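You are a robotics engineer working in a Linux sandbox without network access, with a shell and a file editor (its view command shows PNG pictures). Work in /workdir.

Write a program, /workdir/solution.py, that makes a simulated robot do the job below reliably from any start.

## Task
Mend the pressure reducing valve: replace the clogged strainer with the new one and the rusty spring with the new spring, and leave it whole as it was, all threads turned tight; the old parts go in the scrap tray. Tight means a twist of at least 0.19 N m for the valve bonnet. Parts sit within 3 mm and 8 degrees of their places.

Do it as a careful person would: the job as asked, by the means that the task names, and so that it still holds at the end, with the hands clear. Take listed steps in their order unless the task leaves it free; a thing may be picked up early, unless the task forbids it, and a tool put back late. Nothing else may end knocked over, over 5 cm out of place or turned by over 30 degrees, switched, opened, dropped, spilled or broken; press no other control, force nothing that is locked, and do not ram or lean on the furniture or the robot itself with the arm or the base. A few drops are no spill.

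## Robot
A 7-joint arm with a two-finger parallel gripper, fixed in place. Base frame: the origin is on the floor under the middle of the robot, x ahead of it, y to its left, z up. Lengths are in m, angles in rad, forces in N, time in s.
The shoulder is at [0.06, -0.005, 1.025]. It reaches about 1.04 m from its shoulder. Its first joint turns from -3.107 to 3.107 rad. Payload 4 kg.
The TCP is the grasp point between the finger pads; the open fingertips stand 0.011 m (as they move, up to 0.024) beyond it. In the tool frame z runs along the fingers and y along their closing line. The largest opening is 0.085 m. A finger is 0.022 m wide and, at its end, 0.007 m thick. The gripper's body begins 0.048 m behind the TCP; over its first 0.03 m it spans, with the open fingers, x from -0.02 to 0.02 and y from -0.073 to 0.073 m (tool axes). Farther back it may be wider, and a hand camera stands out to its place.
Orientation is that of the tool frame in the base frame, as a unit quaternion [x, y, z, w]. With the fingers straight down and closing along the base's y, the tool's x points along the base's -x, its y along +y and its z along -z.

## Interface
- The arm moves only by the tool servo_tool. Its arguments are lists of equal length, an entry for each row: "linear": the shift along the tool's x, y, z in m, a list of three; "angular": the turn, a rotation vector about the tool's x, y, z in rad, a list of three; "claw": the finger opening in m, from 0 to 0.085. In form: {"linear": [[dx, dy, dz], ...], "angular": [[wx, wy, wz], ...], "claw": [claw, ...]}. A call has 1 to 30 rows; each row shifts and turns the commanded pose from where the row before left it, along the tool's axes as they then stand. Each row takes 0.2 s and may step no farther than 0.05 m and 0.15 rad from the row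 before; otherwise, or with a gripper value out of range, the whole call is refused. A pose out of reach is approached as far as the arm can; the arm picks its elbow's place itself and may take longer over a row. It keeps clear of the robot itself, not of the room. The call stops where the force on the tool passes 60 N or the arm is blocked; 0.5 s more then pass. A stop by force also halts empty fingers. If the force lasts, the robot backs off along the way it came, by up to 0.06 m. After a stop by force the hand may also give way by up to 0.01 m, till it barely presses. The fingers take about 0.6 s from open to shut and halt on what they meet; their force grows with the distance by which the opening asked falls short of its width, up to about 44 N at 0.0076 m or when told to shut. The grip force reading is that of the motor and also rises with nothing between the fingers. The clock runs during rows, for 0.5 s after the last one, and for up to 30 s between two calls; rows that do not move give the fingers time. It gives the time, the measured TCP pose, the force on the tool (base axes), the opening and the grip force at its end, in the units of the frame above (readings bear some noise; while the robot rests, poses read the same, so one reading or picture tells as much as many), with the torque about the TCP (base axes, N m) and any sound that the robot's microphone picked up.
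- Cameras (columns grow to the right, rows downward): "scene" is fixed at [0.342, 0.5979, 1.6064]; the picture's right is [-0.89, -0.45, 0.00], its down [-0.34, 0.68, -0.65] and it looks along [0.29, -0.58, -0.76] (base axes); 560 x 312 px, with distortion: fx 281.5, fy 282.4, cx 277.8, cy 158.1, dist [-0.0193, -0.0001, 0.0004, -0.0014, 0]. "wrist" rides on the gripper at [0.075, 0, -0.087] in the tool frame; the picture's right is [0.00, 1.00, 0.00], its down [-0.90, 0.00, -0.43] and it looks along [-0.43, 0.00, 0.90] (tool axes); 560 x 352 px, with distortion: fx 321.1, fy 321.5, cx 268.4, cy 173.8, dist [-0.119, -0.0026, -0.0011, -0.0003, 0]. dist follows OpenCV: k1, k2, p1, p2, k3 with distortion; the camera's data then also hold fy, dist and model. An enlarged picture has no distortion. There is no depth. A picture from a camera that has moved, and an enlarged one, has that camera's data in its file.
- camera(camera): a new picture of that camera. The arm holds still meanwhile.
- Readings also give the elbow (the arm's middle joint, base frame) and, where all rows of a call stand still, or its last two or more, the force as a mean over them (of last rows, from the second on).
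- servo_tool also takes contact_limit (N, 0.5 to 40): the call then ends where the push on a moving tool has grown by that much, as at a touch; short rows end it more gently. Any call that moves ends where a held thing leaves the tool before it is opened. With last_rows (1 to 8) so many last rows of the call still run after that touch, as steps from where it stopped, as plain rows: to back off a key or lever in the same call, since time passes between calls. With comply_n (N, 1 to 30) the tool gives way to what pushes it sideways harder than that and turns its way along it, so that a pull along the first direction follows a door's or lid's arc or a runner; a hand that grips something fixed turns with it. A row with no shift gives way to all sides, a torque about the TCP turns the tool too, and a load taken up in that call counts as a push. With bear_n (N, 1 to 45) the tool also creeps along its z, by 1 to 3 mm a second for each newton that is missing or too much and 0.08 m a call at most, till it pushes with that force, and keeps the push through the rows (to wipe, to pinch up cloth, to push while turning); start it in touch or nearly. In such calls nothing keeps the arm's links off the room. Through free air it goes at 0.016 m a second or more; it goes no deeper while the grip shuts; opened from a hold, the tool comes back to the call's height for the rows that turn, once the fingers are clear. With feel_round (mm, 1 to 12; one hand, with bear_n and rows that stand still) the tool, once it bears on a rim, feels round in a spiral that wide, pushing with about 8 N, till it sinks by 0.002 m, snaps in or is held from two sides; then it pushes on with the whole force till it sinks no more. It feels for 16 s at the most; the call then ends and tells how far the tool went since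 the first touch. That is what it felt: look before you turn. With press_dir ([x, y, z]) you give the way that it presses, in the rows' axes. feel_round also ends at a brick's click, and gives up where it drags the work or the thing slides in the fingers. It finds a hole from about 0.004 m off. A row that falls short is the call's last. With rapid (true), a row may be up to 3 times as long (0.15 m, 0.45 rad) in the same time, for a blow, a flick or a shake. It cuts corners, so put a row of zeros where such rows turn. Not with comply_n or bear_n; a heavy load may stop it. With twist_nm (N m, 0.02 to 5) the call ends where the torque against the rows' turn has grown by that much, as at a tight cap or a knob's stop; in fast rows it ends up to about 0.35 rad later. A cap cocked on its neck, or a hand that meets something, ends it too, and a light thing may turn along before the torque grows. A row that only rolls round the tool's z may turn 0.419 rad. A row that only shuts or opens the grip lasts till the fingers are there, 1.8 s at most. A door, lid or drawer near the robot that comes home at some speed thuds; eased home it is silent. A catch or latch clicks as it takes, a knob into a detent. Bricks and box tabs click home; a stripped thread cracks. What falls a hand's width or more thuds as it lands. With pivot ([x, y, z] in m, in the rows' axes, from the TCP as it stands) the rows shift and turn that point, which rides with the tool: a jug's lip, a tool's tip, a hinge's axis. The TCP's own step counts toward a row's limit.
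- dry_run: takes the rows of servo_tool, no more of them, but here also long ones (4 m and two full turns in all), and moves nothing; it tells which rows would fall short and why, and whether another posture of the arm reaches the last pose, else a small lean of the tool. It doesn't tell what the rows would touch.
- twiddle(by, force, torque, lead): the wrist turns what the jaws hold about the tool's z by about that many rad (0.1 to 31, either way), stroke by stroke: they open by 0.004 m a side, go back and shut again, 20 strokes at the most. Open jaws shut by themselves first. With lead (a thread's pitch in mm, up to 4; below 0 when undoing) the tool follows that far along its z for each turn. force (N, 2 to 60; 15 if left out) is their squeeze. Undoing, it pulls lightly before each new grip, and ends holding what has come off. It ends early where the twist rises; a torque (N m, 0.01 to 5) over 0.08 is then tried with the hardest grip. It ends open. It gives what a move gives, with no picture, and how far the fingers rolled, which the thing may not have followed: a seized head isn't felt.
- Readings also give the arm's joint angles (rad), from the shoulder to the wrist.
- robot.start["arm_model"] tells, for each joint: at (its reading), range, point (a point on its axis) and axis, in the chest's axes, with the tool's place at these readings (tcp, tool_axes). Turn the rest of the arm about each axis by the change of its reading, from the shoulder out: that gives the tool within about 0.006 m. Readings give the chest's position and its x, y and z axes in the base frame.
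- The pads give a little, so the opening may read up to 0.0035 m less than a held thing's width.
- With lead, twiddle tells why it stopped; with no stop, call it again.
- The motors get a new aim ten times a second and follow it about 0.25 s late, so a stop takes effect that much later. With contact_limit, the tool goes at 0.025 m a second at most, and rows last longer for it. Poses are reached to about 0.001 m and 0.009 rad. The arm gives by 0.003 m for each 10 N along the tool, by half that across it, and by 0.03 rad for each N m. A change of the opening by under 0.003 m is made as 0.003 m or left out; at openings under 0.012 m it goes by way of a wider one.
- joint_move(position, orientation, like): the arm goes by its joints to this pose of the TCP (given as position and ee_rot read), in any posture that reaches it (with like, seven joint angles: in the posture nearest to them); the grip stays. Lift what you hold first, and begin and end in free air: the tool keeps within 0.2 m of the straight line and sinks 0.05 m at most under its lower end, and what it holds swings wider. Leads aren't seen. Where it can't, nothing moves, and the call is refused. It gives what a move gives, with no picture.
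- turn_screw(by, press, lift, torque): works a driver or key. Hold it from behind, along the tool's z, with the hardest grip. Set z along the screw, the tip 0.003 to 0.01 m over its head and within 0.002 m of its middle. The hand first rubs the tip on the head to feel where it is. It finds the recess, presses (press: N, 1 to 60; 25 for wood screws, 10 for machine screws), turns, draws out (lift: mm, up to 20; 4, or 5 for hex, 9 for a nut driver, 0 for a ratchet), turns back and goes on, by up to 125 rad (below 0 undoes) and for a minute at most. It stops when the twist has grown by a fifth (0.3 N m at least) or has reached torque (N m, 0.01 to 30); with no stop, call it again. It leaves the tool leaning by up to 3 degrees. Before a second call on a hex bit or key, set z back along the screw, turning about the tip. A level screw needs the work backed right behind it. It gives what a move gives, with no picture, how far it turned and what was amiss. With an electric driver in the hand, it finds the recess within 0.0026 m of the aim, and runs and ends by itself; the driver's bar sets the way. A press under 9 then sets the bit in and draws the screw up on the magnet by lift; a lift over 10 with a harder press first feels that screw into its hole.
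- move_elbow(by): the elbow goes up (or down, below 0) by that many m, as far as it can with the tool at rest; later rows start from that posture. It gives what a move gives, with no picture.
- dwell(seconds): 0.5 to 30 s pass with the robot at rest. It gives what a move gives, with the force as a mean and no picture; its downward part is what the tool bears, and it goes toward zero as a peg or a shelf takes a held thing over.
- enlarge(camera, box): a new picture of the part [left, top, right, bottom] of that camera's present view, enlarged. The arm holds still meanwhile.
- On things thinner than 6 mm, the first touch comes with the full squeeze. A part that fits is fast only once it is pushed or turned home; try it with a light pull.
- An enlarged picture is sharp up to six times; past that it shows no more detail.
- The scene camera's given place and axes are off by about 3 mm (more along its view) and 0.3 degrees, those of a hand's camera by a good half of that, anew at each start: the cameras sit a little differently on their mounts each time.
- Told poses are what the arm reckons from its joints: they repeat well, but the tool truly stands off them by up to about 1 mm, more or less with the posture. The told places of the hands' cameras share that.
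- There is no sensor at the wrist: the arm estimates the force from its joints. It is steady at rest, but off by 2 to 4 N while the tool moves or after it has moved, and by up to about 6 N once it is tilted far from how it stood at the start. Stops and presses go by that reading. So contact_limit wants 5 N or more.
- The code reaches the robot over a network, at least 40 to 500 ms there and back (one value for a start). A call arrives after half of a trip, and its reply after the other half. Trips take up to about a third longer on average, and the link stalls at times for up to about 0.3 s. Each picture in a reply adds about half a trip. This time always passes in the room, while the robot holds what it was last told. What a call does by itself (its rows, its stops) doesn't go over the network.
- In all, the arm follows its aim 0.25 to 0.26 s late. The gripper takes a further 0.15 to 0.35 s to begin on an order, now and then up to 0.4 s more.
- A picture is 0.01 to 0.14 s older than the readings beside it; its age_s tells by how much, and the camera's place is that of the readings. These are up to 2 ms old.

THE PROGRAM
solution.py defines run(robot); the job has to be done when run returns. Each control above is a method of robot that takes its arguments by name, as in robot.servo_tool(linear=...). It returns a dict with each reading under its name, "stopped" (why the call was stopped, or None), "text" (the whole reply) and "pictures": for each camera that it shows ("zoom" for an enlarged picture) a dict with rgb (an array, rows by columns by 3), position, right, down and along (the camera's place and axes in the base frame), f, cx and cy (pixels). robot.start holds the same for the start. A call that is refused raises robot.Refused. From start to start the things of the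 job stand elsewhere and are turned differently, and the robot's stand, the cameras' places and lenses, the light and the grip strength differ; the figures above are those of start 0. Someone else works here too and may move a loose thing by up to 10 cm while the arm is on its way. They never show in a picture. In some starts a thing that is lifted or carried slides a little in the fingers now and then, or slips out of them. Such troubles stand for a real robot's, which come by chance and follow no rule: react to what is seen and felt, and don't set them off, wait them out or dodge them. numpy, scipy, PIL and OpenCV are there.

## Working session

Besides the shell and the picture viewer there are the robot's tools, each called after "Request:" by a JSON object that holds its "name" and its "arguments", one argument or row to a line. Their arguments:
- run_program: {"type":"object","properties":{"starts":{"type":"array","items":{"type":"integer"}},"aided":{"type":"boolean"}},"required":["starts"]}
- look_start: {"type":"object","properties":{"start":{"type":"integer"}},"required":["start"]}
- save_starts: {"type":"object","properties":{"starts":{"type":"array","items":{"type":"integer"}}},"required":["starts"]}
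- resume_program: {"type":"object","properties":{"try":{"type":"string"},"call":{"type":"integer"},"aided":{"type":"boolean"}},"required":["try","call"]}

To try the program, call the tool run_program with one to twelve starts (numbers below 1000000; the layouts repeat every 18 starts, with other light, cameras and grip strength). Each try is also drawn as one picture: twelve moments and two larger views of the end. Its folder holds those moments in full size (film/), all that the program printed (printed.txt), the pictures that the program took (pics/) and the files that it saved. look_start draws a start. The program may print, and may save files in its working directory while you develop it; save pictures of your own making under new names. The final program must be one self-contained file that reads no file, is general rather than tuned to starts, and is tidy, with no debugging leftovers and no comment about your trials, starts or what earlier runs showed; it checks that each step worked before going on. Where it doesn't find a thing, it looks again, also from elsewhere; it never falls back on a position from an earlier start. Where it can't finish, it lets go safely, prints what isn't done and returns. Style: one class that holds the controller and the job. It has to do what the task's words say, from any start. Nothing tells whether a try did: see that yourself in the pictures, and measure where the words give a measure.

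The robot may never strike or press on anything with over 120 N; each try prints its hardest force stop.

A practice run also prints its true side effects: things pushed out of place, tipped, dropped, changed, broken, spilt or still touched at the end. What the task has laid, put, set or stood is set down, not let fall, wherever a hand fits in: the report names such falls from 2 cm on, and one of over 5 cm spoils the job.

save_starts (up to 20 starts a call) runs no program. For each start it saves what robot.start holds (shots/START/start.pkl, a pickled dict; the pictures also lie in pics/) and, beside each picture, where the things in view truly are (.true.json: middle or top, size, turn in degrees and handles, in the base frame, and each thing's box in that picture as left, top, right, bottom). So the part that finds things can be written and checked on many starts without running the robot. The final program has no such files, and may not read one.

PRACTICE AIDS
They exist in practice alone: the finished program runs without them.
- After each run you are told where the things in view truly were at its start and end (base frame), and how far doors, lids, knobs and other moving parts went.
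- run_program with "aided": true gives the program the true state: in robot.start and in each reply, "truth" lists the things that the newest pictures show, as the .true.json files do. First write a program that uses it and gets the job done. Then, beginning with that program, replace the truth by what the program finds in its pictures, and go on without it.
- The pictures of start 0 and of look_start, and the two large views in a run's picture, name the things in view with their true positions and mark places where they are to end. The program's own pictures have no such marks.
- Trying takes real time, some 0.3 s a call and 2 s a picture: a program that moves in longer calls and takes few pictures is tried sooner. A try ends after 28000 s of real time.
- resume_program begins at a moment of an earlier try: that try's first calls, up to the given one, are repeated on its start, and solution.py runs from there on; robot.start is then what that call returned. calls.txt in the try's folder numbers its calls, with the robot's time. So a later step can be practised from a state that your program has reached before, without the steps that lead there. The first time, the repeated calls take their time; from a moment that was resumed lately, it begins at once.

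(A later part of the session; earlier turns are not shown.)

```bash
cd /workdir/runs; f(){ awk "/$2/{f=1} f" $1/log.txt | grep -v "survey\|plan_spot\|check_hold" | cut -c1-${4:-170} | head -$3; echo; }; f 030_start1 "365 s" 78; grep -B12 "1117 s" 030_start1/log.txt | cut -c1-170;  grep -E "^ -?[0-9]\.[0-9]+/|tighten:" 030_start1/log.txt | cut -c1-900
```

```text
!! 365 s: the valve cartridge is not where it was
#186 t365 recover
    #187 short: from [569, -438, 849] h-40 l-0 to [569, -438, 1050] h-40 l-0 got [567, -438, 1017] h-40 l-0 q [-0.71, 1.13, 0.17, 0.03, -0.17, 1.98, 0.02]
#197 t389 find valve cartridge
  #197 candidates: valve cartridge 14 [[499.0, -496.0], [477.0, -251.0], [476.0, -165.0], [563.0, -297.0]] true [0.496, -0.495, 0.767] cpu 14
  #201 inspect: valve cartridge near [499.0, -496.0] 0.89 at [496.2, -495.1, 767.0] tilt 0 err [0.2, -0.1, 0.0] truetilt 0
#201 t412 install valve cartridge
  #201 plan_grasp: turn 0 lean -0 depth 6.0 open 59
  #204 watch: valve cartridge 0.88 at [496.5, -495.4, 767.0] tilt 0 err [0.5, -0.4, 0.0] truetilt 0
  #206 watch: valve cartridge 0.87 at [496.3, -495.0, 767.0] tilt 0 err [0.3, -0.0, 0.0] truetilt 0
  #209 see_in_hand: 0.71 [0.5, 26.0] 0 | 0.76 [0.5, 24.3] 0 | 0.79 [-1.3, 25.5] 3 true ([-0.8, 25.9], 0) gap 41.7
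    #211 servo_tool stop: row 5: the held thing left the too F [1.0, 0.8, -0.5] M [-0.09, -0.04, 0.01] z 0.8427 ('foot est 789.9', [0.729, 0.791]) 
!! 426 s: the valve cartridge slipped out of the fingers
#212 t426 recover
#222 t447 find valve cartridge
  #222 candidates: valve cartridge 17 [[521.0, -424.0], [476.0, -250.0], [476.0, -165.0], [474.0, 90.0]] true [0.517, -0.422, 0.76] cpu 15
  #226 inspect: valve cartridge near [521.0, -424.0] 0.58 at [518.0, -422.6, 759.4] tilt 78 err [1.0, -0.6, -0.6] truetilt 78
#226 t471 install valve cartridge
  #226 plan_grasp: None
  #226 plan_pinch: valve cartridge shift [-0.0, -45.0, 0.0] h45 l0 w42
!! 489 s: the valve cartridge lay in a tight place
#232 t489 recover
#243 t511 find valve cartridge
  #243 candidates: valve cartridge 15 [[521.0, -467.0], [478.0, -250.0], [476.0, -165.0], [475.0, 86.0]] true [0.519, -0.467, 0.759] cpu 14
  #247 inspect: valve cartridge near [521.0, -467.0] 0.61 at [519.0, -467.4, 759.4] tilt 78 err [0.0, -0.4, 0.4] truetilt 78
#247 t535 install valve cartridge
  #248 plan_grasp: turn 96 lean -12 depth 13.3 open 59
  #251 watch: valve cartridge 0.71 at [519.5, -467.3, 759.4] tilt 78 err [0.5, -0.3, 0.4] truetilt 78
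  #253 watch: valve cartridge 0.75 at [519.8, -467.3, 759.4] tilt 78 err [0.8, -0.3, 0.4] truetilt 78
  #256 see_in_hand: 0.76 [-8.0, 13.0] 66 | 0.80 [-7.9, 11.5] 66 | 0.79 [-7.1, 11.3] 64 true ([-9.0, 13.5], 78) gap 41.1
  #260 see_in_hand: 0.58 [-7.9, 11.5] 66 | 0.58 [-7.8, 11.4] 66 | 0.58 [-7.2, 10.9] 65 true ([-8.7, 13.1], 66) gap 41.1
    #263 servo_tool stop: row 7: the force on the tool chang F [0.2, -0.5, 0.5] M [-0.32, -0.09, -0.02] z 0.7806 ('foot est 741.0', [0.74, 0.794]) 
  let_go at [499.9, -554.2, 768.0] tilt 0 err [-0.1, -0.2, 1.0] truetilt 0 F [0.2, -0.5, 0.5]
  #267 watch: valve cartridge 0.86 at [500.2, -553.9, 767.0] tilt 0 err [0.2, 0.1, 0.0] truetilt 0
#267 t569 install valve cartridge
  #267 plan_grasp: turn 0 lean -0 depth 6.0 open 59
  #270 watch: valve cartridge 0.85 at [500.4, -554.1, 767.0] tilt 0 err [0.4, -0.1, 0.0] truetilt 0
  #272 watch: valve cartridge 0.85 at [500.3, -554.3, 767.0] tilt 0 err [0.3, -0.3, 0.0] truetilt 0
  #275 see_in_hand: 0.74 [0.5, 25.7] 0 | 0.75 [0.5, 24.4] 0 | 0.78 [-0.9, 25.2] 4 true ([-0.2, 25.8], 0) gap 41.1
  #278 watch: new strainer 0.94 at [516.9, -210.1, 809.0] tilt 0 err [0.9, -0.1, 0.0] truetilt 0
  #280 see_in_hand: 0.57 [0.5, 24.4] 0 | 0.76 [0.6, 28.4] 0 | 0.78 [-0.6, 28.8] 4 true ([-0.3, 30.1], 1) gap 41.1
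    #282 servo_tool stop: row 10: the force on the tool chan F [-0.5, 0.7, -0.4] M [-0.25, -0.05, 0.02] z 0.8519 ('foot est 795.1', [0.795, 0.849]) 
  let_go at [516.1, -209.7, 822.1] tilt 0 err [0.1, 0.3, 0.1] truetilt 0 F [-0.5, 0.7, -0.4]
  #286 watch: valve cartridge 0.87 at [516.3, -210.0, 822.0] tilt 0 err [0.3, -0.0, 0.0] truetilt 0
#286 t592 install new spring
  #287 plan_grasp: turn 68 lean -25 depth 5.8 open 44
  #290 watch: new spring 0.39 at [446.9, 115.3, 752.4] tilt 90 err [-0.1, -9.7, 0.4] truetilt 90
  #291 plan_grasp: turn 74 lean -25 depth 5.8 open 44
  #294 watch: new spring 0.39 at [447.4, 122.4, 752.4] tilt 90 err [0.4, -2.6, 0.4] truetilt 90
  #295 plan_grasp: turn 72 lean -25 depth 5.8 open 44
  #298 watch: new spring 0.35 at [447.0, 116.1, 752.4] tilt 90 err [0.0, -8.9, 0.4] truetilt 90
!! 602 s: the new spring is not where it was
#298 t602 recover
#309 t628 find new spring
  #309 candidates: new spring 9 [[445.0, 123.0], [459.0, -206.0], [453.0, -166.0], [459.0, -237.0]] true [0.447, 0.125, 0.752]
  #313 inspect: new spring near [445.0, 123.0] 0.61 at [448.9, 123.9, 752.4] tilt 90 err [1.9, -1.1, 0.4] truetilt 90
#313 t639 install new spring
  #314 plan_grasp: turn 66 lean -25 depth 5.8 open 32
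  #317 watch: new spring 0.37 at [447.4, 122.0, 752.4] tilt 90 err [0.4, -3.0, 0.4] truetilt 90
!! 643 s: the new spring is not where it was
#317 t643 recover
#328 t669 find new spring
  #328 candidates: new spring 11 [[448.0, 121.0], [459.0, -203.0], [453.0, -166.0], [459.0, -235.0]] true [0.447, 0.125, 0.752]
  #332 inspect: new spring near [448.0, 121.0] 0.60 at [449.2, 124.1, 752.4] tilt 90 err [2.2, -0.9, 0.4] truetilt 90
#332 t679 install new spring
  #333 plan_grasp: turn 68 lean -25 depth 5.8 open 44
  #336 watch: new spring 0.35 at [447.0, 114.1, 752.4] tilt 90 err [-0.0, -10.9, 0.4] truetilt 90
!! 683 s: the new spring is not where it was
#336 t683 recover
#347 t709 find new spring
  #347 candidates: new spring 11 [[445.0, 122.0], [459.0, -203.0], [454.0, -166.0], [794.0, -135.0]] true [0.447, 0.125, 0.752]
  #351 inspect: new spring near [445.0, 122.0] 0.58 at [449.4, 123.7, 752.4] tilt 90 err [2.4, -1.3, 0.4] truetilt 90
#351 t719 install new spring
  #352 plan_grasp: turn -110 lean -25 depth 4.3 open 44
  #356 watch: new spring 0.58 at [447.3, 126.5, 752.4] tilt 90 err [0.3, 1.5, 0.4] truetilt 90
  #358 watch: new spring 0.55 at [447.3, 127.9, 752.4] tilt 90 err [0.3, 2.9, 0.4] truetilt 90
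  #361 see_in_hand: 0.40 [-3.2, 21.0] 65 | 0.47 [-3.2, 19.4] 65 | 0.44 [-0.6, 17.3] 65 true ([-2.5, 20.0], 90) gap 26.0
  #365 see_in_hand: 0.73 [-3.2, 19.4] 65 | 0.73 [-3.2, 19.0] 65 | 0.74 [-3.2, 19.6] 64 true ([-1.7, 20.3], 116) gap 26.0

  #611 check_hold: at [464.2, -389.9, 799.8] tilt 96 err [1.2, 0.1, 0.8] truetilt 95
  #611 plan_spot: [464.0, -390.0] turn 0 lean 0
    #614 servo_tool stop: row 7: the force on the tool chang F [0.8, 2.6, 0.1] M [-0.44, -0.06, -0.09] z 0.772 ('foot est 770.8', [0.72, 0.81]) 
  let_go at [464.3, -390.1, 765.2] tilt 96 err [0.3, -0.1, 0.2] truetilt 95 F [0.8, 2.6, 0.1]
  #618 watch: valve bonnet 0.59 at [464.4, -390.1, 765.1] tilt 96 err [0.4, -0.1, 0.1] truetilt 95
#618 t1104 install valve bonnet
  #618 plan_grasp: turn -1 lean 0 depth 14.0 open 61
  #621 watch: valve bonnet 0.60 at [464.9, -390.4, 765.2] tilt 96 err [0.9, -0.4, 0.2] truetilt 95
  #623 watch: valve bonnet 0.56 at [464.7, -390.1, 765.2] tilt 96 err [0.7, -0.1, 0.2] truetilt 95
  #626 see_in_hand: 0.46 [9.5, 7.0] -96 | 0.56 [9.6, 4.5] -96 | 0.55 [9.8, 4.3] -96 true ([8.6, 7.2], 95) gap 42.3
  #627 plan_spot: [464.0, -390.0] turn 0 lean 0
    #628 servo_tool stop: row 1: the held thing left the too F [0.5, 2.4, -1.6] M [-0.43, 0.02, -0.05] z 0.8101 ('foot est 808.8', [0.72, 0.809]) 
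!! 1117 s: the valve bonnet slipped out of the fingers
 -0.05/72.0 -0.06/66.0 -0.05/60.0 -0.11/55.0 -0.05/49.0 -0.11/43.0 -0.15/37.0 -0.12/32.0 0.00/26.0 0.11/21.0 0.14/15.0 0.10/12.0 -0.11/12.0 0.24/8.0 0.25/5.0 0.36/4.0 0.46/4.0 0.41/4.0 0.35/4.0 0.35/4.0 0.29/4.0 0.22/4.0 0.16/4.0 0.02/4.0 -0.05/4.0 0.45/4.0 0.48/4.0 0.40/4.0 0.32/4.0 0.28/4.0 0.16/4.0 0.03/4.0 -0.06/4.0 0.38/4.0!! The bonnet was turned 4.20 times, up to 0.48 N m.
  #1052 tighten: grip 27.5 {'name': 'valve bonnet', 'centre': [0.515, -0.21, 0.853], 'size': [0.058, 0.058, 0.109], 'yaw': 4.0, 'tilt': 0, 'foot_top_z': [0.798, 0.907]} stand -90.0
```

```bash
cd /workdir/dev; wc -l main.py harness.py; sed -n 1,420p main.py
```

```text
 1553 main.py
  124 harness.py
 1677 total
"""Mends the pressure reducing valve: new strainer, new spring, bonnet tight, old parts in the tray.

Every part is a solid of revolution. Its pose is found by fitting its outline to the edges in the
hand camera's pictures. A height map of the bench tells where the hand may grip, travel and set down.
"""
from collections import Counter, namedtuple
from functools import cache
from itertools import product
from types import SimpleNamespace

import cv2
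import numpy as np
from scipy.spatial.transform import Rotation

MM = 0.001
DEG = np.pi / 180
UP = np.array([0.0, 0.0, 1.0])

# Heights of the workplace's surfaces, and footprints of the things on it.
BENCH, STAND, BOARD, TRAY_FLOOR, TRAY_RIM = 0.740, 0.748, 0.757, 0.744, 0.770
STAND_SIZE, BOARD_SIZE, TRAY_SIZE = (0.14, 0.22), (0.17, 0.24), (0.15, 0.19)

# Colours as (log red/green, log blue/green, log brightness) less the bench's: means and spreads.
TINTS = {
    "bench": [((0.0, 0.0, -0.2), (0.035, 0.04, 0.6))],
    "yellow": [((0.26, -0.15, 0.25), (0.06, 0.07, 0.3)), ((0.1, -0.1, 0.45), (0.06, 0.07, 0.15)),
               ((0.28, -0.4, -0.4), (0.09, 0.13, 0.6))],
    "grey": [((0.12, 0.15, -0.5), (0.05, 0.06, 1.2)), ((0.16, 0.05, 0.1), (0.05, 0.06, 0.6))],
    "green": [((-0.25, -0.15, 0.0), (0.08, 0.08, 0.6)), ((-0.6, -0.38, -0.7), (0.2, 0.14, 0.9))],
    "red": [((0.85, 0.13, 0.0), (0.25, 0.08, 0.5))],
    "rust": [((0.68, -0.3, -0.8), (0.15, 0.12, 0.7)), ((0.6, -0.08, -2.2), (0.12, 0.1, 0.4))],
}

Pose = namedtuple("Pose", "foot axis")
Part = namedtuple("Part", "name corners height radius tints width hold seat rests pitch socket")


def make_part(name, outline, tints=(), width=0, hold=0, seat=0.0, rests=(0,), pitch=0, socket=0.0):
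    """A solid of revolution.

    outline: (radius, height) corners in mm, anticlockwise; width, hold: how wide it is where the
    fingers take it and how far up that is, in mm; seat: the height of its foot in the valve;
    rests: the tilts in degrees at which it lies still on a flat surface; pitch: of a spring's coils;
    socket: the height below which the valve hides it.
    """
    radii, heights = zip(*outline)
    return Part(name, tuple(outline), (max(heights) + min(heights)) * MM, max(radii) * MM, tints, width * MM,
                hold * MM, seat, tuple(rest * DEG for rest in rests), pitch * MM, socket)


SIEVE = [(15.6, 0), (18.8, 0), (18.8, 4), (18.8, 30), (18.8, 34), (15.6, 34)]
COIL = [(9, 2.5), (12.4, 2.5), (12.4, 37.5), (9, 37.5)]
OLD_STRAINER = make_part("clogged strainer", SIEVE, ("rust",), 38, 27, 0.792, (0, 90), socket=0.810)
NEW_STRAINER = make_part("new strainer", SIEVE, ("grey",), 38, 27, 0.792, (0, 90), socket=0.810)
OLD_SPRING = make_part("rusty spring", COIL, ("rust",), 26, 25, 0.835, (0, 90), 5.5)
NEW_SPRING = make_part("new spring", COIL, ("shiny",), 26, 25, 0.835, (0, 90), 5.5)
CARTRIDGE = make_part(
    "valve cartridge",
    [(0, 0), (12.5, 0), (14.7, 3), (14.7, 11.5), (12.3, 12.3), (12.3, 22.5), (14.7, 23), (14.7, 31),
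     (20.4, 31), (20.4, 38), (20.4, 40), (7.9, 40), (7.9, 51.5), (6.2, 54), (0, 54)],
    ("grey", "yellow"), 41, 36, 0.795, (0, 78, 135, 180), socket=0.826)
PLATE = make_part(
    "spring plate",
    [(0, 0), (6.2, 0), (7.9, 2.3), (7.9, 9), (14.5, 9), (14.5, 17.8), (5, 18), (5, 23), (0, 23)],
    ("green",), 29, 14, 0.866, (0, 47, 90, 150, 180))
BONNET = make_part(
    "valve bonnet",
    [(25, 0), (29, 0), (29, 13), (26, 14), (26, 41), (21, 51), (21, 95), (18, 98), (13.3, 98),
     (13.3, 107), (12, 109), (0, 109), (0, 92), (17, 92), (17, 48), (25, 38)],
    ("grey", "green"), 43, 64, 0.798, (0, 96, 112, 180))
BODY = make_part("valve body", [(0, 0), (27, 0), (27, 17), (25.8, 20), (21.2, 20), (19.7, 18.5),
                                (19.7, 2), (0, 2)], ("yellow",), seat=0.790)


def outline_of(part):
    return np.array(part.corners) * MM


@cache
def section_of(part):
    """The part's cut as a picture, four pixels to the millimetre and a little thinner than it is."""
    section = np.zeros((480, 140), np.uint8)
    cv2.fillPoly(section, [np.round(np.array(part.corners) * 4 + (4, 8)).astype(np.int32)], 1)
    section = cv2.erode(section, np.ones((5, 5), np.uint8))
    section[:, 4:7] = section[:, 7:8]
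    return section.astype(np.float32)


def unit(v):
    return v / np.linalg.norm(v, axis=-1, keepdims=True)


def heading(angle):
    return np.array([np.cos(angle), np.sin(angle), 0.0])


def wrap(angle):
    return (angle + np.pi) % (2 * np.pi) - np.pi


def tilt_of(pose):
    return np.arccos(np.clip(pose.axis[2], -1, 1))


def along(pose, height):
    return pose.foot + pose.axis * height


def middle(part, pose):
    return along(pose, part.height / 2)


def frame(axis):
    """Columns: two directions across the axis, and the axis."""
    side = unit(np.cross(axis, (0.4, 0.6, 0.7)))
    return np.column_stack([side, np.cross(axis, side), axis])


def revolve(r, h, angle):
    return np.stack(np.broadcast_arrays(r * np.cos(angle), r * np.sin(angle), h), -1).reshape(-1, 3)


def circle(r, spacing):
    return np.linspace(0, 2 * np.pi, max(8, int(2 * np.pi * r / spacing)), endpoint=False)


def stretches(part, spacing):
    """For each stretch of the outline: its direction, and (radius, height) points along it."""
    for a, b in zip(outline_of(part), np.roll(outline_of(part), -1, 0)):
        if max(a[0], b[0]) > 0:
            count = max(1, round(np.linalg.norm(b - a) / spacing))
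            yield unit(b - a), a + (b - a) * (np.arange(count)[:, None] + 0.5) / count


def skin(part, pose, spacing):
    """Points all over a part's surface."""
    rings = [*outline_of(part), *(rh for _, run in stretches(part, spacing) for rh in run)]
    points = np.vstack([revolve(r, h, circle(r, spacing)) for r, h in rings])
    return pose.foot + points @ frame(pose.axis).T


def in_sight(part, points, eye):
    """Which points the part itself leaves visible; points and eye are in the part's axes."""
    steps = np.linspace(0.2, 1, 28) ** 2 * np.hypot(part.height, 2 * part.radius) - 1.5 * MM
    rays = points[:, None] + unit(eye - points)[:, None] * steps[:, None]
    cells = np.stack([np.hypot(rays[..., 0], rays[..., 1]), rays[..., 2]], -1) * 4 / MM + (4, 8)
    return lookup(section_of(part), cells).max(1) < 0.5


def outline_curves(part, eye, spacing):
    """The rims of a solid, and its silhouettes for an eye given in its own axes."""
    away, bearing = np.hypot(eye[0], eye[1]) + 1e-9, np.arctan2(eye[1], eye[0])
    for r, h in filter(first, outline_of(part)):
        angle = circle(r, spacing)
        yield revolve(r, h, angle), revolve(1, 0, angle + np.pi / 2)
    for (dr, dh), run in stretches(part, spacing / 2):
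        if dh > 0.5:
            cosine = (run[:, 0] + dr / dh * (eye[2] - run[:, 1])) / away
            r, h = run[np.abs(cosine) < 1].T
            for sign in (-1, 1):
                angle = bearing + sign * np.arccos(cosine[np.abs(cosine) < 1])
                yield revolve(r, h, angle), revolve(dr, dh, angle)


def coil_curves(part, spacing):
    """The two edges of a spring's wire."""
    turns = np.arange(0.1, part.height / part.pitch - 0.1, spacing / (2 * np.pi * part.radius))
    for angle in (2 * np.pi * turns, 2 * np.pi * turns + np.pi):
        yield (revolve(part.radius, turns * part.pitch, angle),
               revolve(1, part.pitch / (2 * np.pi * part.radius), angle + np.pi / 2))


def contour(part, pose, view, spacing, coils=False):
    """Points and tangents of the edges that show from the eye; from the side, a spring shows as coils."""
    axes = frame(pose.axis)
    eye = (view.eye - pose.foot) @ axes
    coils = coils and part.pitch and np.hypot(eye[0], eye[1]) > 1.4 * abs(eye[2] - part.height / 2)
    curves = coil_curves(part, spacing) if coils else outline_curves(part, eye, spacing)
    points, tangents = map(np.vstack, zip(*curves))
    seen = in_sight(part, points, eye) & (np.abs(np.sum(tangents * unit(eye - points), 1)) < 0.9)
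    if coils:
        seen &= np.sum(points[:, :2] * (eye - points)[:, :2], 1) > 0
    return pose.foot + points[seen] @ axes.T, tangents[seen] @ axes.T


def face(part, pose, view):
    """Points spread over the surface that shows from the eye."""
    axes = frame(pose.axis)
    spacing = part.radius / 3
    eye = (view.eye - pose.foot) @ axes
    points = []
    for (dr, dh), run in stretches(part, spacing):
        for r, h in run:
            angle = circle(r, spacing)
            ring = revolve(r, h, angle)
            points.append(ring[np.sum(unit(eye - ring) * revolve(dh, -dr, angle), 1) > 0.45])
    points = np.vstack(points)
    return pose.foot + points[in_sight(part, points, eye)] @ axes.T


def resting(part, xy, ground, tilt, bearing):
    """The pose of a part that rests on level ground with its middle over xy."""
    axis = heading(bearing) * np.sin(tilt) + UP * np.cos(tilt)
    low = np.min(outline_of(part) @ (-np.sin(tilt), np.cos(tilt)))
    foot = np.array([*xy[:2], 0.0]) - axis * part.height / 2
    foot[2] = ground - (low if tilt else 0)
    return Pose(foot, axis)


def lookup(image, uv):
    """Reads an image at pixel positions; 0 outside it."""
    count = uv.size // 2
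    flat = np.zeros((count // 256 + 1, 256, 2), np.float32)
    flat.reshape(-1, 2)[:count] = uv.reshape(-1, 2)
    values = cv2.remap(image, flat, None, cv2.INTER_LINEAR).reshape(-1, *image.shape[2:])
    return values[:count].reshape(uv.shape[:-1] + image.shape[2:])


def project(view, points):
    local = (points - view.eye) @ view.axes.T
    return local[..., :2] / np.maximum(local[..., 2:], 0.01) * view.focal + view.centre


def normals_in(view, points, tangents):
    step = unit(project(view, points + tangents * 1e-4) - project(view, points) + 1e-12)
    return np.stack([-step[:, 1], step[:, 0]], -1)


def chroma(rgb):
    logs = np.log(cv2.GaussianBlur(rgb.astype(np.float32), (0, 0), 1.2) + 6)
    return np.stack([logs[..., 0] - logs[..., 1], logs[..., 2] - logs[..., 1], logs.mean(2)], -1)


def bench_tone(rgb):
    """The bench's colour: that of the widest greenish area in a picture."""
    tones = chroma(rgb).reshape(-1, 3)
    tones = tones[tones[:, 2] > 4]
    greenish = tones[:, 0] + tones[:, 1] / 2
    return np.median(tones[greenish < np.percentile(greenish, 10) + 0.05], 0)


def disc(radius):
    return cv2.getStructuringElement(cv2.MORPH_ELLIPSE, (2 * round(radius) + 1,) * 2)


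def make_view(picture, tone, distance):
    """A picture's camera, its edges (as a structure tensor) and the share of each tint.

    clear marks the pixels that nothing known hides; valve is where the valve's axis stands.
    """
    rgb, scale = picture["rgb"], picture["f"] / distance
    logs = np.log(cv2.GaussianBlur(rgb.astype(np.float32), (0, 0), 1.0) + 25)
    light = logs.mean(2)
    layers = light[..., None] + 5 * cv2.GaussianBlur(logs - light[..., None], (0, 0), 1.0)
    gx, gy = cv2.Sobel(layers, -1, 1, 0, scale=1 / 8), cv2.Sobel(layers, -1, 0, 1, scale=1 / 8)
    tensor = np.stack([(gx * gx).mean(2), (gx * gy).mean(2), (gy * gy).mean(2)], -1)
    tones = chroma(rgb) - tone
    odds = {name: sum((1 + np.sum(((tones - mean) / spread) ** 2, 2) / 6) ** -5 for mean, spread in modes)
            for name, modes in TINTS.items()}
    odds["bench"] *= rgb[..., 0] < 235
    total = sum(odds.values())
    tints = {name: (value / total).astype(np.float32) for name, value in odds.items()}
    ridges = cv2.morphologyEx(light, cv2.MORPH_TOPHAT, disc(7 * MM * scale)) ** 2
    tints["shiny"] = cv2.morphologyEx(tints["grey"] * ridges / (ridges + 0.15 ** 2), cv2.MORPH_CLOSE,
                                      disc(3 * MM * scale))
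    return SimpleNamespace(
        eye=np.array(picture["position"], float),
        axes=np.array([picture["right"], picture["down"], picture["along"]], float),
        focal=np.array([picture["f"], picture.get("fy", picture["f"])]),
        centre=np.array([picture["cx"], picture["cy"]]), scale=scale, tensor=tensor, spread={},
        valve=(np.inf, np.inf), tints={name: cv2.GaussianBlur(share, (0, 0), MM * scale) for name, share in tints.items()},
        clear=np.ones(rgb.shape[:2], np.float32))


def blot_out(view, points):
    """Marks as hidden what some convex thing covers in a view."""
    if np.all((points - view.eye) @ view.axes[2] < 0.02):
        return
    hull = cv2.convexHull(np.clip(project(view, points), -9000, 9000).round().astype(np.int32))
    cv2.fillConvexPoly(view.clear, hull, 0)
    cv2.polylines(view.clear, [hull], True, 0, max(3, round(3 * MM * view.scale)))


def edginess(tensor, normal):
    """From 0 to 1, how clearly an edge with that normal shows; and how steep it is."""
    total = tensor[..., 0] + tensor[..., 2]
    across = (tensor[..., 0] * normal[..., 0] ** 2 + tensor[..., 2] * normal[..., 1] ** 2
              + 2 * tensor[..., 1] * normal[..., 0] * normal[..., 1])
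    return np.maximum(5 * across - 4 * total, 0) / (total + 0.025 ** 2), np.sqrt(total)


def spread_edges(view, pixels):
    """Edginess for twelve directions, each spread over some pixels."""
    if pixels not in view.spread:
        smooth = cv2.GaussianBlur(view.tensor, (0, 0), 0.5 + pixels / 4)
        layers = [edginess(smooth, heading(k * np.pi / 12))[0].astype(np.float32) for k in range(12)]
        view.spread[pixels] = [cv2.dilate(layer, disc(pixels)) for layer in layers]
    return view.spread[pixels]


def exposure(view, part, points):
    """Weights for points on a part: none for those down in the valve, equal shares for the rest."""
    x, y, z = np.moveaxis(points - (*view.valve, part.socket), -1, 0)
    outside = (z > 0) | (x * x + y * y > 0.028 ** 2)
    return outside / np.maximum(outside.sum(-1, keepdims=True), 0.3 * outside.shape[-1])


def rate(views, part, pose, shifts, leeway):
    """For each shift of the pose: how well the edges agree, and how well the colours do."""
    edges, colours, shown = (np.zeros(len(shifts)) for _ in range(3))
    for view in views:
        points, tangents = contour(part, pose, view, part.radius / 4, coils=True)
        normals = normals_in(view, points, tangents)
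        bins = np.round(np.arctan2(normals[:, 1], normals[:, 0]) * 12 / np.pi).astype(int) % 12
        points = points + shifts[:, None]
        uv = project(view, points)
        clear = lookup(view.clear, uv) * exposure(view, part, points)
        layers = spread_edges(view, round(leeway * view.scale))
        for k in np.unique(bins):
            along_it, across_it = (lookup(layers[turn % 12], uv[:, bins == k]) for turn in (k, k + 6))
            edges += np.sum((along_it - 0.4 * across_it) * clear[:, bins == k], 1)
        points = face(part, pose, view) + shifts[:, None]
        uv = project(view, points)
        tinted = sum(lookup(view.tints[tint], uv) for tint in part.tints)
        colours += np.sum(tinted * exposure(view, part, points), 1) * clear.sum(1)
        shown += clear.sum(1)
    shown = np.maximum(shown, 0.7)
    return edges / shown, colours / shown


def merit(edges, colours):
    return edges * (0.1 + 0.9 * colours ** 0.7)


def refine(views, part, pose, slack):
    """Draws the part's contour onto the nearest edges.

    slack: how far the pose may shift along the axes (mm) and turn about them (degrees).
    """
    prior = np.diag((np.array(slack) * np.repeat([MM, DEG], 3)) ** -2.0)
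    moved = np.zeros(6)
    for reach in np.array([2, 1.4, 1, 0.7, 0.5, 0.4, 0.4]) * MM:
        centre = middle(part, pose)
        normal, pull = prior.copy(), -prior @ moved
        for view in views:
            points, tangents = contour(part, pose, view, part.radius / 8)
            normals, uv = normals_in(view, points, tangents), project(view, points)
            scale = view.focal[0] / ((points - view.eye) @ view.axes[2])
            offsets = np.linspace(-2.5, 2.5, 21) * np.maximum(reach, 1 / scale[:, None])
            probes = uv[:, None] + normals[:, None] * (offsets * scale[:, None])[..., None]
            clarity, steepness = edginess(lookup(view.tensor, probes), normals[:, None])
            clarity *= np.exp(-np.linspace(-2.5, 2.5, 21) ** 2 / 2) * lookup(view.clear, probes)
            votes = clarity * steepness ** 2 + 1e-12
            misses = np.sum(votes * offsets, 1) / votes.sum(1)
            weights = clarity.max(1) * 30 * exposure(view, part, points) / (0.4 * MM + reach / 2) ** 2
            outward = normals @ view.axes[:2]
            outward -= np.sum(normals * (uv - view.centre) / view.focal, 1)[:, None] * view.axes[2]
            rows = np.hstack([outward, np.cross(points - centre, outward)])
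            normal += rows.T @ (rows * weights[:, None])
            pull += rows.T @ (misses * weights)
        step = np.linalg.solve(normal, pull)
        moved += step
        axis = Rotation.from_rotvec(step[3:]).apply(pose.axis)
        pose = Pose(centre + step[:3] - axis * part.height / 2, axis)
    return pose


def grid(span, step, heights=(0,)):
    ticks = np.arange(-round(span / step), round(span / step) + 1) * step
    return np.stack(np.meshgrid(ticks, ticks, heights), -1).reshape(-1, 3)


def likely_shifts(views, part, point, shifts, count):
    """Those shifts of a point that best bring it onto the part's colours in all views."""
    shares = []
    for view in views:
        tinted = cv2.blur(sum(view.tints[tint] for tint in part.tints), (round(2 * part.radius * view.scale),) * 2)
        shares.append(lookup(tinted, project(view, point + shifts)))
    return shifts[np.argsort(-np.min(shares, 0))[:count]]


def search(views, part, guesses, shifts, leeway):
    """Each guessed pose under the shift that suits it best, with its merit; the best first."""
    found = []
    for guess in guesses:
        scores = merit(*rate(views, part, guess, shifts, leeway))
        found.append((scores.max(), guess._replace(foot=guess.foot + shifts[scores.argmax()])))
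    return sorted(found, key=first, reverse=True)


def verdict(views, part, pose):
    return merit(*rate(views, part, pose, np.zeros((1, 3)), 0.6 * MM))[0]


def best_fit(views, part, rough, slack):
    """Refines each of some rough finds; the best outcome, with its merit."""
    poses = [refine(views, part, pose, slack) for _, pose in rough]
    return max(((verdict(views, part, pose), pose) for pose in poses), key=first)


def block(x, y, z, spacing=1e3):
    """Points through a box given by its bounds in mm; just its corners unless a spacing is given."""
    ticks = [np.linspace(low, high, int(np.ceil(abs(high - low) / spacing)) + 1) for low, high in (x, y, z)]
    return np.stack(np.meshgrid(*ticks), -1).reshape(-1, 3) * MM


def tip_length(gap):
    """How far the fingertips stand beyond the TCP at an opening."""
    return np.sqrt(0.0571 ** 2 - (gap / 2 - 0.005) ** 2) - 0.0326


def finger_blocks(gap):
    """The fingers and their links as boxes: x, y and z bounds in mm in the tool frame."""
    half, tip = gap / 2 / MM, tip_length(gap) / MM
    boxes = [((-11, 11), (half, half + 7), (-20, tip)), ((-11, 11), (half, half + 14), (-20, tip - 6.5)),
             ((-19, 19), (half + 4, half + 26), (-48, tip - 36)), ((-19, 19), (5, 70), (-80, -46))]
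    return boxes + [(x, (-y[1], -y[0]), z) for x, y, z in boxes]


# The rest of the hand in the tool frame: palm, cable box, camera, wrist module and wrist.
```

```bash
cd /workdir/dev; sed -n 420,800p main.py
```

```text
# The rest of the hand in the tool frame: palm, cable box, camera, wrist module and wrist.
HAND_BLOCKS = [((-37, 37), (-42, 42), (-145, -75)), ((-58, -35), (-20, 20), (-120, -83)),
               ((60, 98), (-15, 15), (-115, -80)), ((30, 77), (-47, 47), (-165, -138)),
               ((-48, 48), (-48, 48), (-330, -145))]

# The valve's stand about the valve's axis, from the bench up: x toward its front, y along its pipes.
STAND_BLOCKS = [((-70, 70), (-110, 110), (0, 8)), ((-20, 20), (-100, 100), (0, 59)),
                ((-27, 27), (70, 90), (0, 62)), ((-27, 27), (-90, -70), (0, 62)),
                ((-30, 30), (-30, 30), (0, 56)), ((30, 56), (-20, 20), (0, 60))]

SHOULDER = np.array([0.06, -0.005, 1.025])
UPPER_ARM, FOREARM, HAND_LENGTH, ARM_SPAN = 0.421, 0.314, 0.31, (0.275, 0.715)
WRIST_BEND, WRIST_TURN = 1.95, 2.7
CAMERA_LEAN = 25.5 * DEG
OPEN = 0.085
THREAD_PITCH, THREAD_TURNS = 2 * MM, 4.0
FIRM_TWIST, LEAST_TWIST = 0.6, 0.28
WHOLE = [NEW_STRAINER, CARTRIDGE, NEW_SPRING, PLATE, BONNET]
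SCRAP = [OLD_SPRING, OLD_STRAINER]
AXIS_TRUST = {BODY: 0.9, BONNET: 0.8, OLD_STRAINER: 0.4, NEW_STRAINER: 0.4}

# Merits from which a part counts as plainly seen, and as seen at all.
PLAIN, FAINT = 0.55, 0.38

# The slack of a fit that keeps a part's height and tilt.
ON_THE_LEVEL = (9, 9, 0.1, 0.1, 0.1, 20)

# The map of the bench: its corner, its cells' size and their number along x and y.
MAP_CORNER, CELL, MAP_SHAPE = np.array([0.2, -0.85]), 2 * MM, (440, 800)
MAP_XY = MAP_CORNER + np.stack(np.indices(MAP_SHAPE), -1) * CELL
MAP_LEVELS = {"bench": (BENCH,), "yellow": (BENCH, BOARD), "red": (BENCH, TRAY_RIM), "grey": (STAND,),
              "green": (BOARD,), "rust": (BOARD,), "shiny": (BOARD,)}

# The hand with its closing line level: the camera stands out toward the heading; the fingers
# point straight down at lean 0, and more and more toward the heading as the lean grows.
Stance = namedtuple("Stance", "position heading lean")
Slab = namedtuple("Slab", "centre angle size")
HOME = Stance(np.array([0.52, 0.0, 1.15]), 0.0, 0.0)


def tool_axes(stance):
    return Rotation.from_euler("ZYX", [stance.heading, -stance.lean, np.pi]).as_matrix()


def bearing_of(point):
    return np.arctan2(point[1] - SHOULDER[1], point[0] - SHOULDER[0])


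def turn_of(stance):
    """How far the wrist is turned from the middle of its range."""
    return wrap(stance.heading - bearing_of(stance.position))


def raised(stance, by):
    return stance._replace(position=stance.position + UP * by)


def within_reach(stance):
    """Whether the arm gets there with its elbow up and its upper arm sloping forward."""
    fingers = tool_axes(stance)[:, 2]
    wrist = stance.position - fingers * HAND_LENGTH - SHOULDER
    span = np.linalg.norm(wrist)
    if not ARM_SPAN[0] < span < ARM_SPAN[1] or abs(turn_of(stance)) > WRIST_TURN:
        return False
    outward, rise = heading(np.arctan2(wrist[1], wrist[0])), np.arcsin(wrist[2] / span)
    rise += np.arccos((span ** 2 + UPPER_ARM ** 2 - FOREARM ** 2) / (2 * span * UPPER_ARM))
    forearm = unit(wrist - (outward * np.cos(rise) + UP * np.sin(rise)) * UPPER_ARM)
    return rise < 75 * DEG and forearm @ fingers > np.cos(WRIST_BEND)


def between(start, end, step, turn_step):
    """The stances on the straight way from one to another, without the wrist passing its stop."""
    begin, last = (bearing_of(stance.position) + turn_of(stance) for stance in (start, end))
    shift, turn, lean = end.position - start.position, last - begin, end.lean - start.lean
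    count = int(max(np.linalg.norm(shift) / step, np.hypot(turn, lean) / turn_step)) + 1
    return [Stance(start.position + shift * t, begin + turn * t, start.lean + lean * t)
            for t in np.arange(1, count + 1) / count]


def through(stops, step, turn_step):
    """The stances along some stops, the first one included."""
    way = stops[:1]
    for stop in stops[1:]:
        if np.abs(np.hstack(stop) - np.hstack(way[-1])).max() > 0.1 * MM:
            way += between(way[-1], stop, step, turn_step)
    return way


def shell(boxes, spacing):
    """Points over the faces of some boxes."""
    clouds = [block(*box, spacing) for box in boxes]
    return np.vstack([c[np.any((c == c.min(0)) | (c == c.max(0)), 1)] for c in clouds])


@cache
def hand_shell(*gaps):
    """Points over the hand in the tool frame, with the fingers at some openings."""
    return np.vstack([shell(HAND_BLOCKS, 8), *(shell(finger_blocks(gap), 3) for gap in gaps)])


def cells_of(points):
    cells = np.round((points[..., :2] - MAP_CORNER) / CELL).astype(int)
    return tuple(np.moveaxis(np.clip(cells, 0, np.array(MAP_SHAPE) - 1), -1, 0))


def headroom(relief, stance, points):
    """The least height above the relief of some points that ride with the hand."""
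    world = stance.position + points @ tool_axes(stance).T
    return np.min(world[:, 2] - relief[cells_of(world)])


def around(place, radius):
    return np.linalg.norm(MAP_XY - place[:2], axis=2) < radius


def grown(mask, by):
    return cv2.dilate(mask.astype(np.uint8), disc(by / CELL)) > 0


def distance_within(mask):
    return cv2.distanceTransform(mask.astype(np.uint8), cv2.DIST_L2, 5) * CELL


def slab_axes(slab):
    return Rotation.from_rotvec(UP * slab.angle).as_matrix()


def inset(slab, xy):
    """How far inside a rectangle some places lie."""
    return np.min(np.array(slab.size) / 2 - np.abs((xy - slab.centre) @ slab_axes(slab)[:2, :2]), -1)


def fit_slab(evidence, size):
    """The rectangle of that size that the evidence fills best, or None."""
    def contrast(centres, angle, band):
        total = 0
        for sign in (-1, 1):
            x, y = np.array(size) / 2 / MM + sign * band
            rim = block((-x, x), (-y, y), (0, 0), 10)
            rim = rim[np.any((rim == rim.max(0))[:, :2] | (rim == rim.min(0))[:, :2], 1)]
            xy = centres[:, None] + (rim @ slab_axes(Slab(None, angle, size)).T)[:, :2]
            total = total - sign * lookup(evidence, (xy - MAP_CORNER)[..., ::-1] / CELL).mean(1)
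        return total.max(), angle, centres[total.argmax()]

    width = round(min(size) / CELL)
    centres = MAP_XY[::5, ::5][cv2.blur(evidence, (width, width))[::5, ::5] > 0.4]
    if not len(centres):
        return None
    _, angle, centre = max((contrast(centres, a * DEG, 12) for a in range(0, 180, 10)), key=first)
    for span, turn, band in ((12 * MM, 2 * DEG, 5), (3 * MM, 0.5 * DEG, 2)):
        centres = centre + grid(span, span / 4)[:, :2]
        _, angle, centre = max((contrast(centres, angle + k * turn, band) for k in range(-4, 5)), key=first)
    return Slab(centre, angle, size) if contrast(centre[None], angle, 10)[0] > 0.35 else None


def first(entry):
    return entry[0]


def is_symmetric(part):
    return part.rests[-1] <= np.pi / 2


def flipped(part, pose):
    return Pose(along(pose, part.height), -pose.axis)


def guesses_at(part, xy, ground, tilts):
    """Poses of a part on the ground, for some tilts and all headings."""
    poses = []
    for tilt in tilts:
        count = max(1, round(np.sin(tilt) * max(24, part.height / (2.5 * MM))))
        level = is_symmetric(part) and np.isclose(tilt, np.pi / 2)
        poses += [resting(part, xy, ground, tilt, 2 * np.pi * k / count) for k in range(count // (1 + level))]
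    return poses


def squared(axis):
    """The axis that a part takes when the fingers close on it; both are in the tool frame."""
    return unit(axis * (1, 0, 1))


def pitch_of(axis):
    """The lean at which the hand holds upright a part that has some axis in the tool frame."""
    return np.arctan2(axis[0], -axis[2])


def next_rest(part, pitch, any_way_up):
    """The tilt at which to set down a part that is held at some pitch, and the lean that gives it."""
    choices = [(rest, wrap(pitch - sign * rest)) for rest in part.rests for sign in (1, -1)]
    choices = [(rest, lean) for rest, lean in choices if -21 * DEG < lean < 68 * DEG]
    if any_way_up:
        choices.sort(key=lambda choice: abs(choice[1]))
    lean = np.clip(pitch, -20 * DEG, 65 * DEG)
    return choices[0] if choices else (abs(pitch - lean), lean)


class ValveMender:
    """Drives the arm through the repair. A step that goes wrong raises RuntimeError; the job then
    takes stock of where everything is and goes on from there."""

    def __init__(self, robot):
        self.robot = robot
        self.read(robot.start)
        self.claw = OPEN
        self.lens = robot.start["pictures"]["wrist"]
        self.mounts = []
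        self.sync(self.lens)
        self.lens_offset = np.zeros(3)
        self.tone = None
        self.maps = {name: np.zeros(MAP_SHAPE, np.float32) for name in MAP_LEVELS}
        self.overview = []
        self.board = self.tray = self.stand = self.valve = None
        self.stack = [OLD_STRAINER, CARTRIDGE, OLD_SPRING, PLATE, BONNET]
        self.loose = {NEW_STRAINER: None, NEW_SPRING: None}
        self.last_place = {}
        self.fallen = set()
        self.held = self.in_hand = self.shown_in_hand = None
        self.tight = False
        self.abandoned = []

    # Moving

    def read(self, reply):
        self.reply = reply
        self.position = np.array(reply["position"], float)
        self.axes = Rotation.from_quat(reply["ee_rot"]).as_matrix()
        self.fresh = True

    def sync(self, picture):
        """Takes the hand's pose from a picture's camera data, which are steadier than the readings."""
        camera = np.column_stack([picture[key] for key in ("right", "down", "along", "position")])
        if self.fresh:
            self.mounts.append(self.axes.T @ (camera - np.outer(self.position, (0, 0, 0, 1))))
        self.fresh = False
        self.mount = np.mean(self.mounts, 0)
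        self.axes = Rotation.from_matrix(camera[:, :3] @ self.mount[:, :3].T).as_matrix()
        self.position = camera[:, 3] - self.axes @ self.mount[:, 3]

    def stance(self):
        side = self.axes[:, 1]
        return Stance(self.position, np.arctan2(side[0], -side[1]), np.arctan2(self.axes[2, 0], -self.axes[2, 2]))

    def rows(self, stances):
        position, axes = self.position, self.axes
        linear, angular = [], []
        for stance in stances:
            linear.append(((stance.position - position) @ axes).tolist())
            angular.append(Rotation.from_matrix(axes.T @ tool_axes(stance)).as_rotvec().tolist())
            position, axes = stance.position, tool_axes(stance)
        return {"linear": linear, "angular": angular, "claw": [float(self.claw)] * len(stances)}

    def servo(self, **rows):
        """One call of the arm; tells whether it ran to its end, and raises if the held part is gone."""
        self.read(self.robot.servo_tool(**rows))
        part = self.held
        if part and self.reply["finger_gap"] < part.width * 0.6:
            self.held = None
            self.fallen.add(part)
            self.lose(part, self.position, "slipped out of the fingers")
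        return not self.reply["stopped"]

    def follow(self, stances, **guard):
        """Goes through stances that lie close together; tells whether nothing stopped the hand."""
        return all(self.servo(**self.rows(stances[k:k + 30]), **guard) for k in range(0, len(stances), 30))

    def move(self, target, step=0.04, **guard):
        return self.follow(between(self.stance(), target, step, 0.13), **guard)

    def roll(self, angle, lead=0.0, step=0.4, **guard):
        """Turns clockwise about the tool's axis, following a thread; gives the angle it turned."""
        before, count = turn_of(self.stance()), int(abs(angle) / step) + 1
        self.servo(linear=[[0, 0, lead * angle / count / (2 * np.pi)]] * count,
                   angular=[[0, 0, angle / count]] * count, claw=[self.claw] * count, **guard)
        return before - turn_of(self.stance())

    def grip(self, opening):
        self.claw = float(min(opening, OPEN))
        self.servo(linear=[[0, 0, 0]], angular=[[0, 0, 0]], claw=[self.claw])

    def arrived(self, target):
        turn = Rotation.from_matrix(self.axes.T @ tool_axes(target)).magnitude()
        return np.linalg.norm(self.position - target.position) < 6 * MM and turn < 3 * DEG

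    def riders(self):
        """Points on the hand and on what it holds, in the tool frame."""
        if self.held:
            return np.vstack([hand_shell(self.held.width), skin(self.held, self.in_hand, 4 * MM)])
        return hand_shell(round(self.claw, 3), round(self.reply["finger_gap"], 2))

    def route(self, target):
        """Stances that lead to a target, or to as near above it as is safe, low over what is in the way."""
        start = self.stance()
        stops = [start, target]
        if abs(wrap(target.heading - start.heading)) > 5 * DEG:
            stops[1:1] = [stance._replace(lean=20 * DEG) for stance in stops if stance.lean > 35 * DEG]
        way = through(stops, 0.025, 0.11)
        relief, riders = cv2.dilate(np.maximum(self.relief(), BENCH), disc(12 * MM / CELL)), self.riders()
        heights = np.array([stance.position[2] for stance in way])
        safe = heights + [14 * MM - headroom(relief, stance, riders) for stance in way]
        apart = np.abs(np.subtract.outer(range(len(way)), range(len(way))))
        ramps = np.max(safe - 0.02 * np.maximum(apart - 1, 0), 1)
        way = [raised(stance, by) for stance, by in zip(way, np.maximum(ramps - heights, 0))]
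        return [start, *way, raised(target, max(0, safe[-1] - heights[-1]))]

    def travel(self, target):
        for _ in range(2):
            if self.contorted():
                self.swing(HOME)
            way = through(self.route(target), 0.04, 0.13)
            if self.follow(way[1:]) and not self.contorted():
                if not self.arrived(way[-1]) and np.linalg.norm(self.position - way[-1].position) < 0.012:
                    self.move(way[-1])
                if self.arrived(way[-1]):
                    return
            self.swing(HOME)
        raise RuntimeError("the arm cannot get to where it should")

    def can_travel(self, target):
        way = self.route(target)
        way = way[1::len(way) // 28 + 1] + [target]
        return "every row is in reach" in self.robot.dry_run(**self.rows(way))["text"]

    def contorted(self):
        return abs(wrap(self.reply["joint angles"][0] - bearing_of(self.position))) > 1.3

    def swing(self, target):
        """Goes by the joints to a stance high over the bench, into the arm's plain posture."""
        if self.position[2] < HOME.position[2] - 0.1:
            self.move(raised(self.stance(), HOME.position[2] - 0.1 - self.position[2]))
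        try:
            self.read(self.robot.joint_move(
                position=target.position.tolist(),
                orientation=Rotation.from_matrix(tool_axes(target)).as_quat().tolist(),
                like=[float(bearing_of(target.position)), 0.3, 0, 1.3, 0, 1.4, float(turn_of(target))]))
        except self.robot.Refused:
            self.move(target)

    # Seeing

    def look(self, point=None, span=0.05, seeking=None):
        """A view from the hand: all of it, or enlarged to a span round a point.

        What is known to stand in the way, other than the part sought, is masked.
        """
        rows, columns = self.lens["rgb"].shape[:2]
        size, eye = np.array([columns, rows]), self.position + self.axes @ self.mount[:, 3]
        box, distance = [0, 0, columns, rows], eye[2] - BENCH
        if point is not None:
            x, y, distance = (point - eye) @ self.axes @ self.mount[:, :3]
            half = np.minimum(self.lens["f"] * span / distance / rows, 0.5) * size
            centre = np.array([x, y]) / distance * self.lens["f"] + (self.lens["cx"], self.lens["cy"])
            centre = np.clip(centre, half, size - half)
            box = [int(edge) for edge in (*(centre - half), *(centre + half))]
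        picture = self.robot.enlarge(camera="wrist", box=box)["pictures"]["zoom"]
        self.sync(picture)
        if self.tone is None:
            self.tone = bench_tone(picture["rgb"])
        view = make_view(picture, self.tone, distance)
        view.eye += self.lens_offset @ view.axes
        if seeking is None or seeking is not self.held:
            for box in finger_blocks(self.reply["finger_gap"]):
                blot_out(view, self.position + block(*box) @ self.axes.T)
            if self.held:
                blot_out(view, skin(self.held, self.held_pose(), 5 * MM))
            for part, pose in self.loose.items():
                if pose and part is not seeking:
                    blot_out(view, skin(part, pose, 5 * MM))
            if seeking:
                view.valve = self.valve
        return view

    def held_pose(self):
        return Pose(self.position + self.axes @ self.in_hand.foot, self.axes @ self.in_hand.axis)

    def seat_of(self, part):
        return Pose(np.array([*self.valve, part.seat]), UP)

    def hide_valve(self, view):
        for points in self.valve_shapes(1e3)[1:]:
            blot_out(view, points)
```

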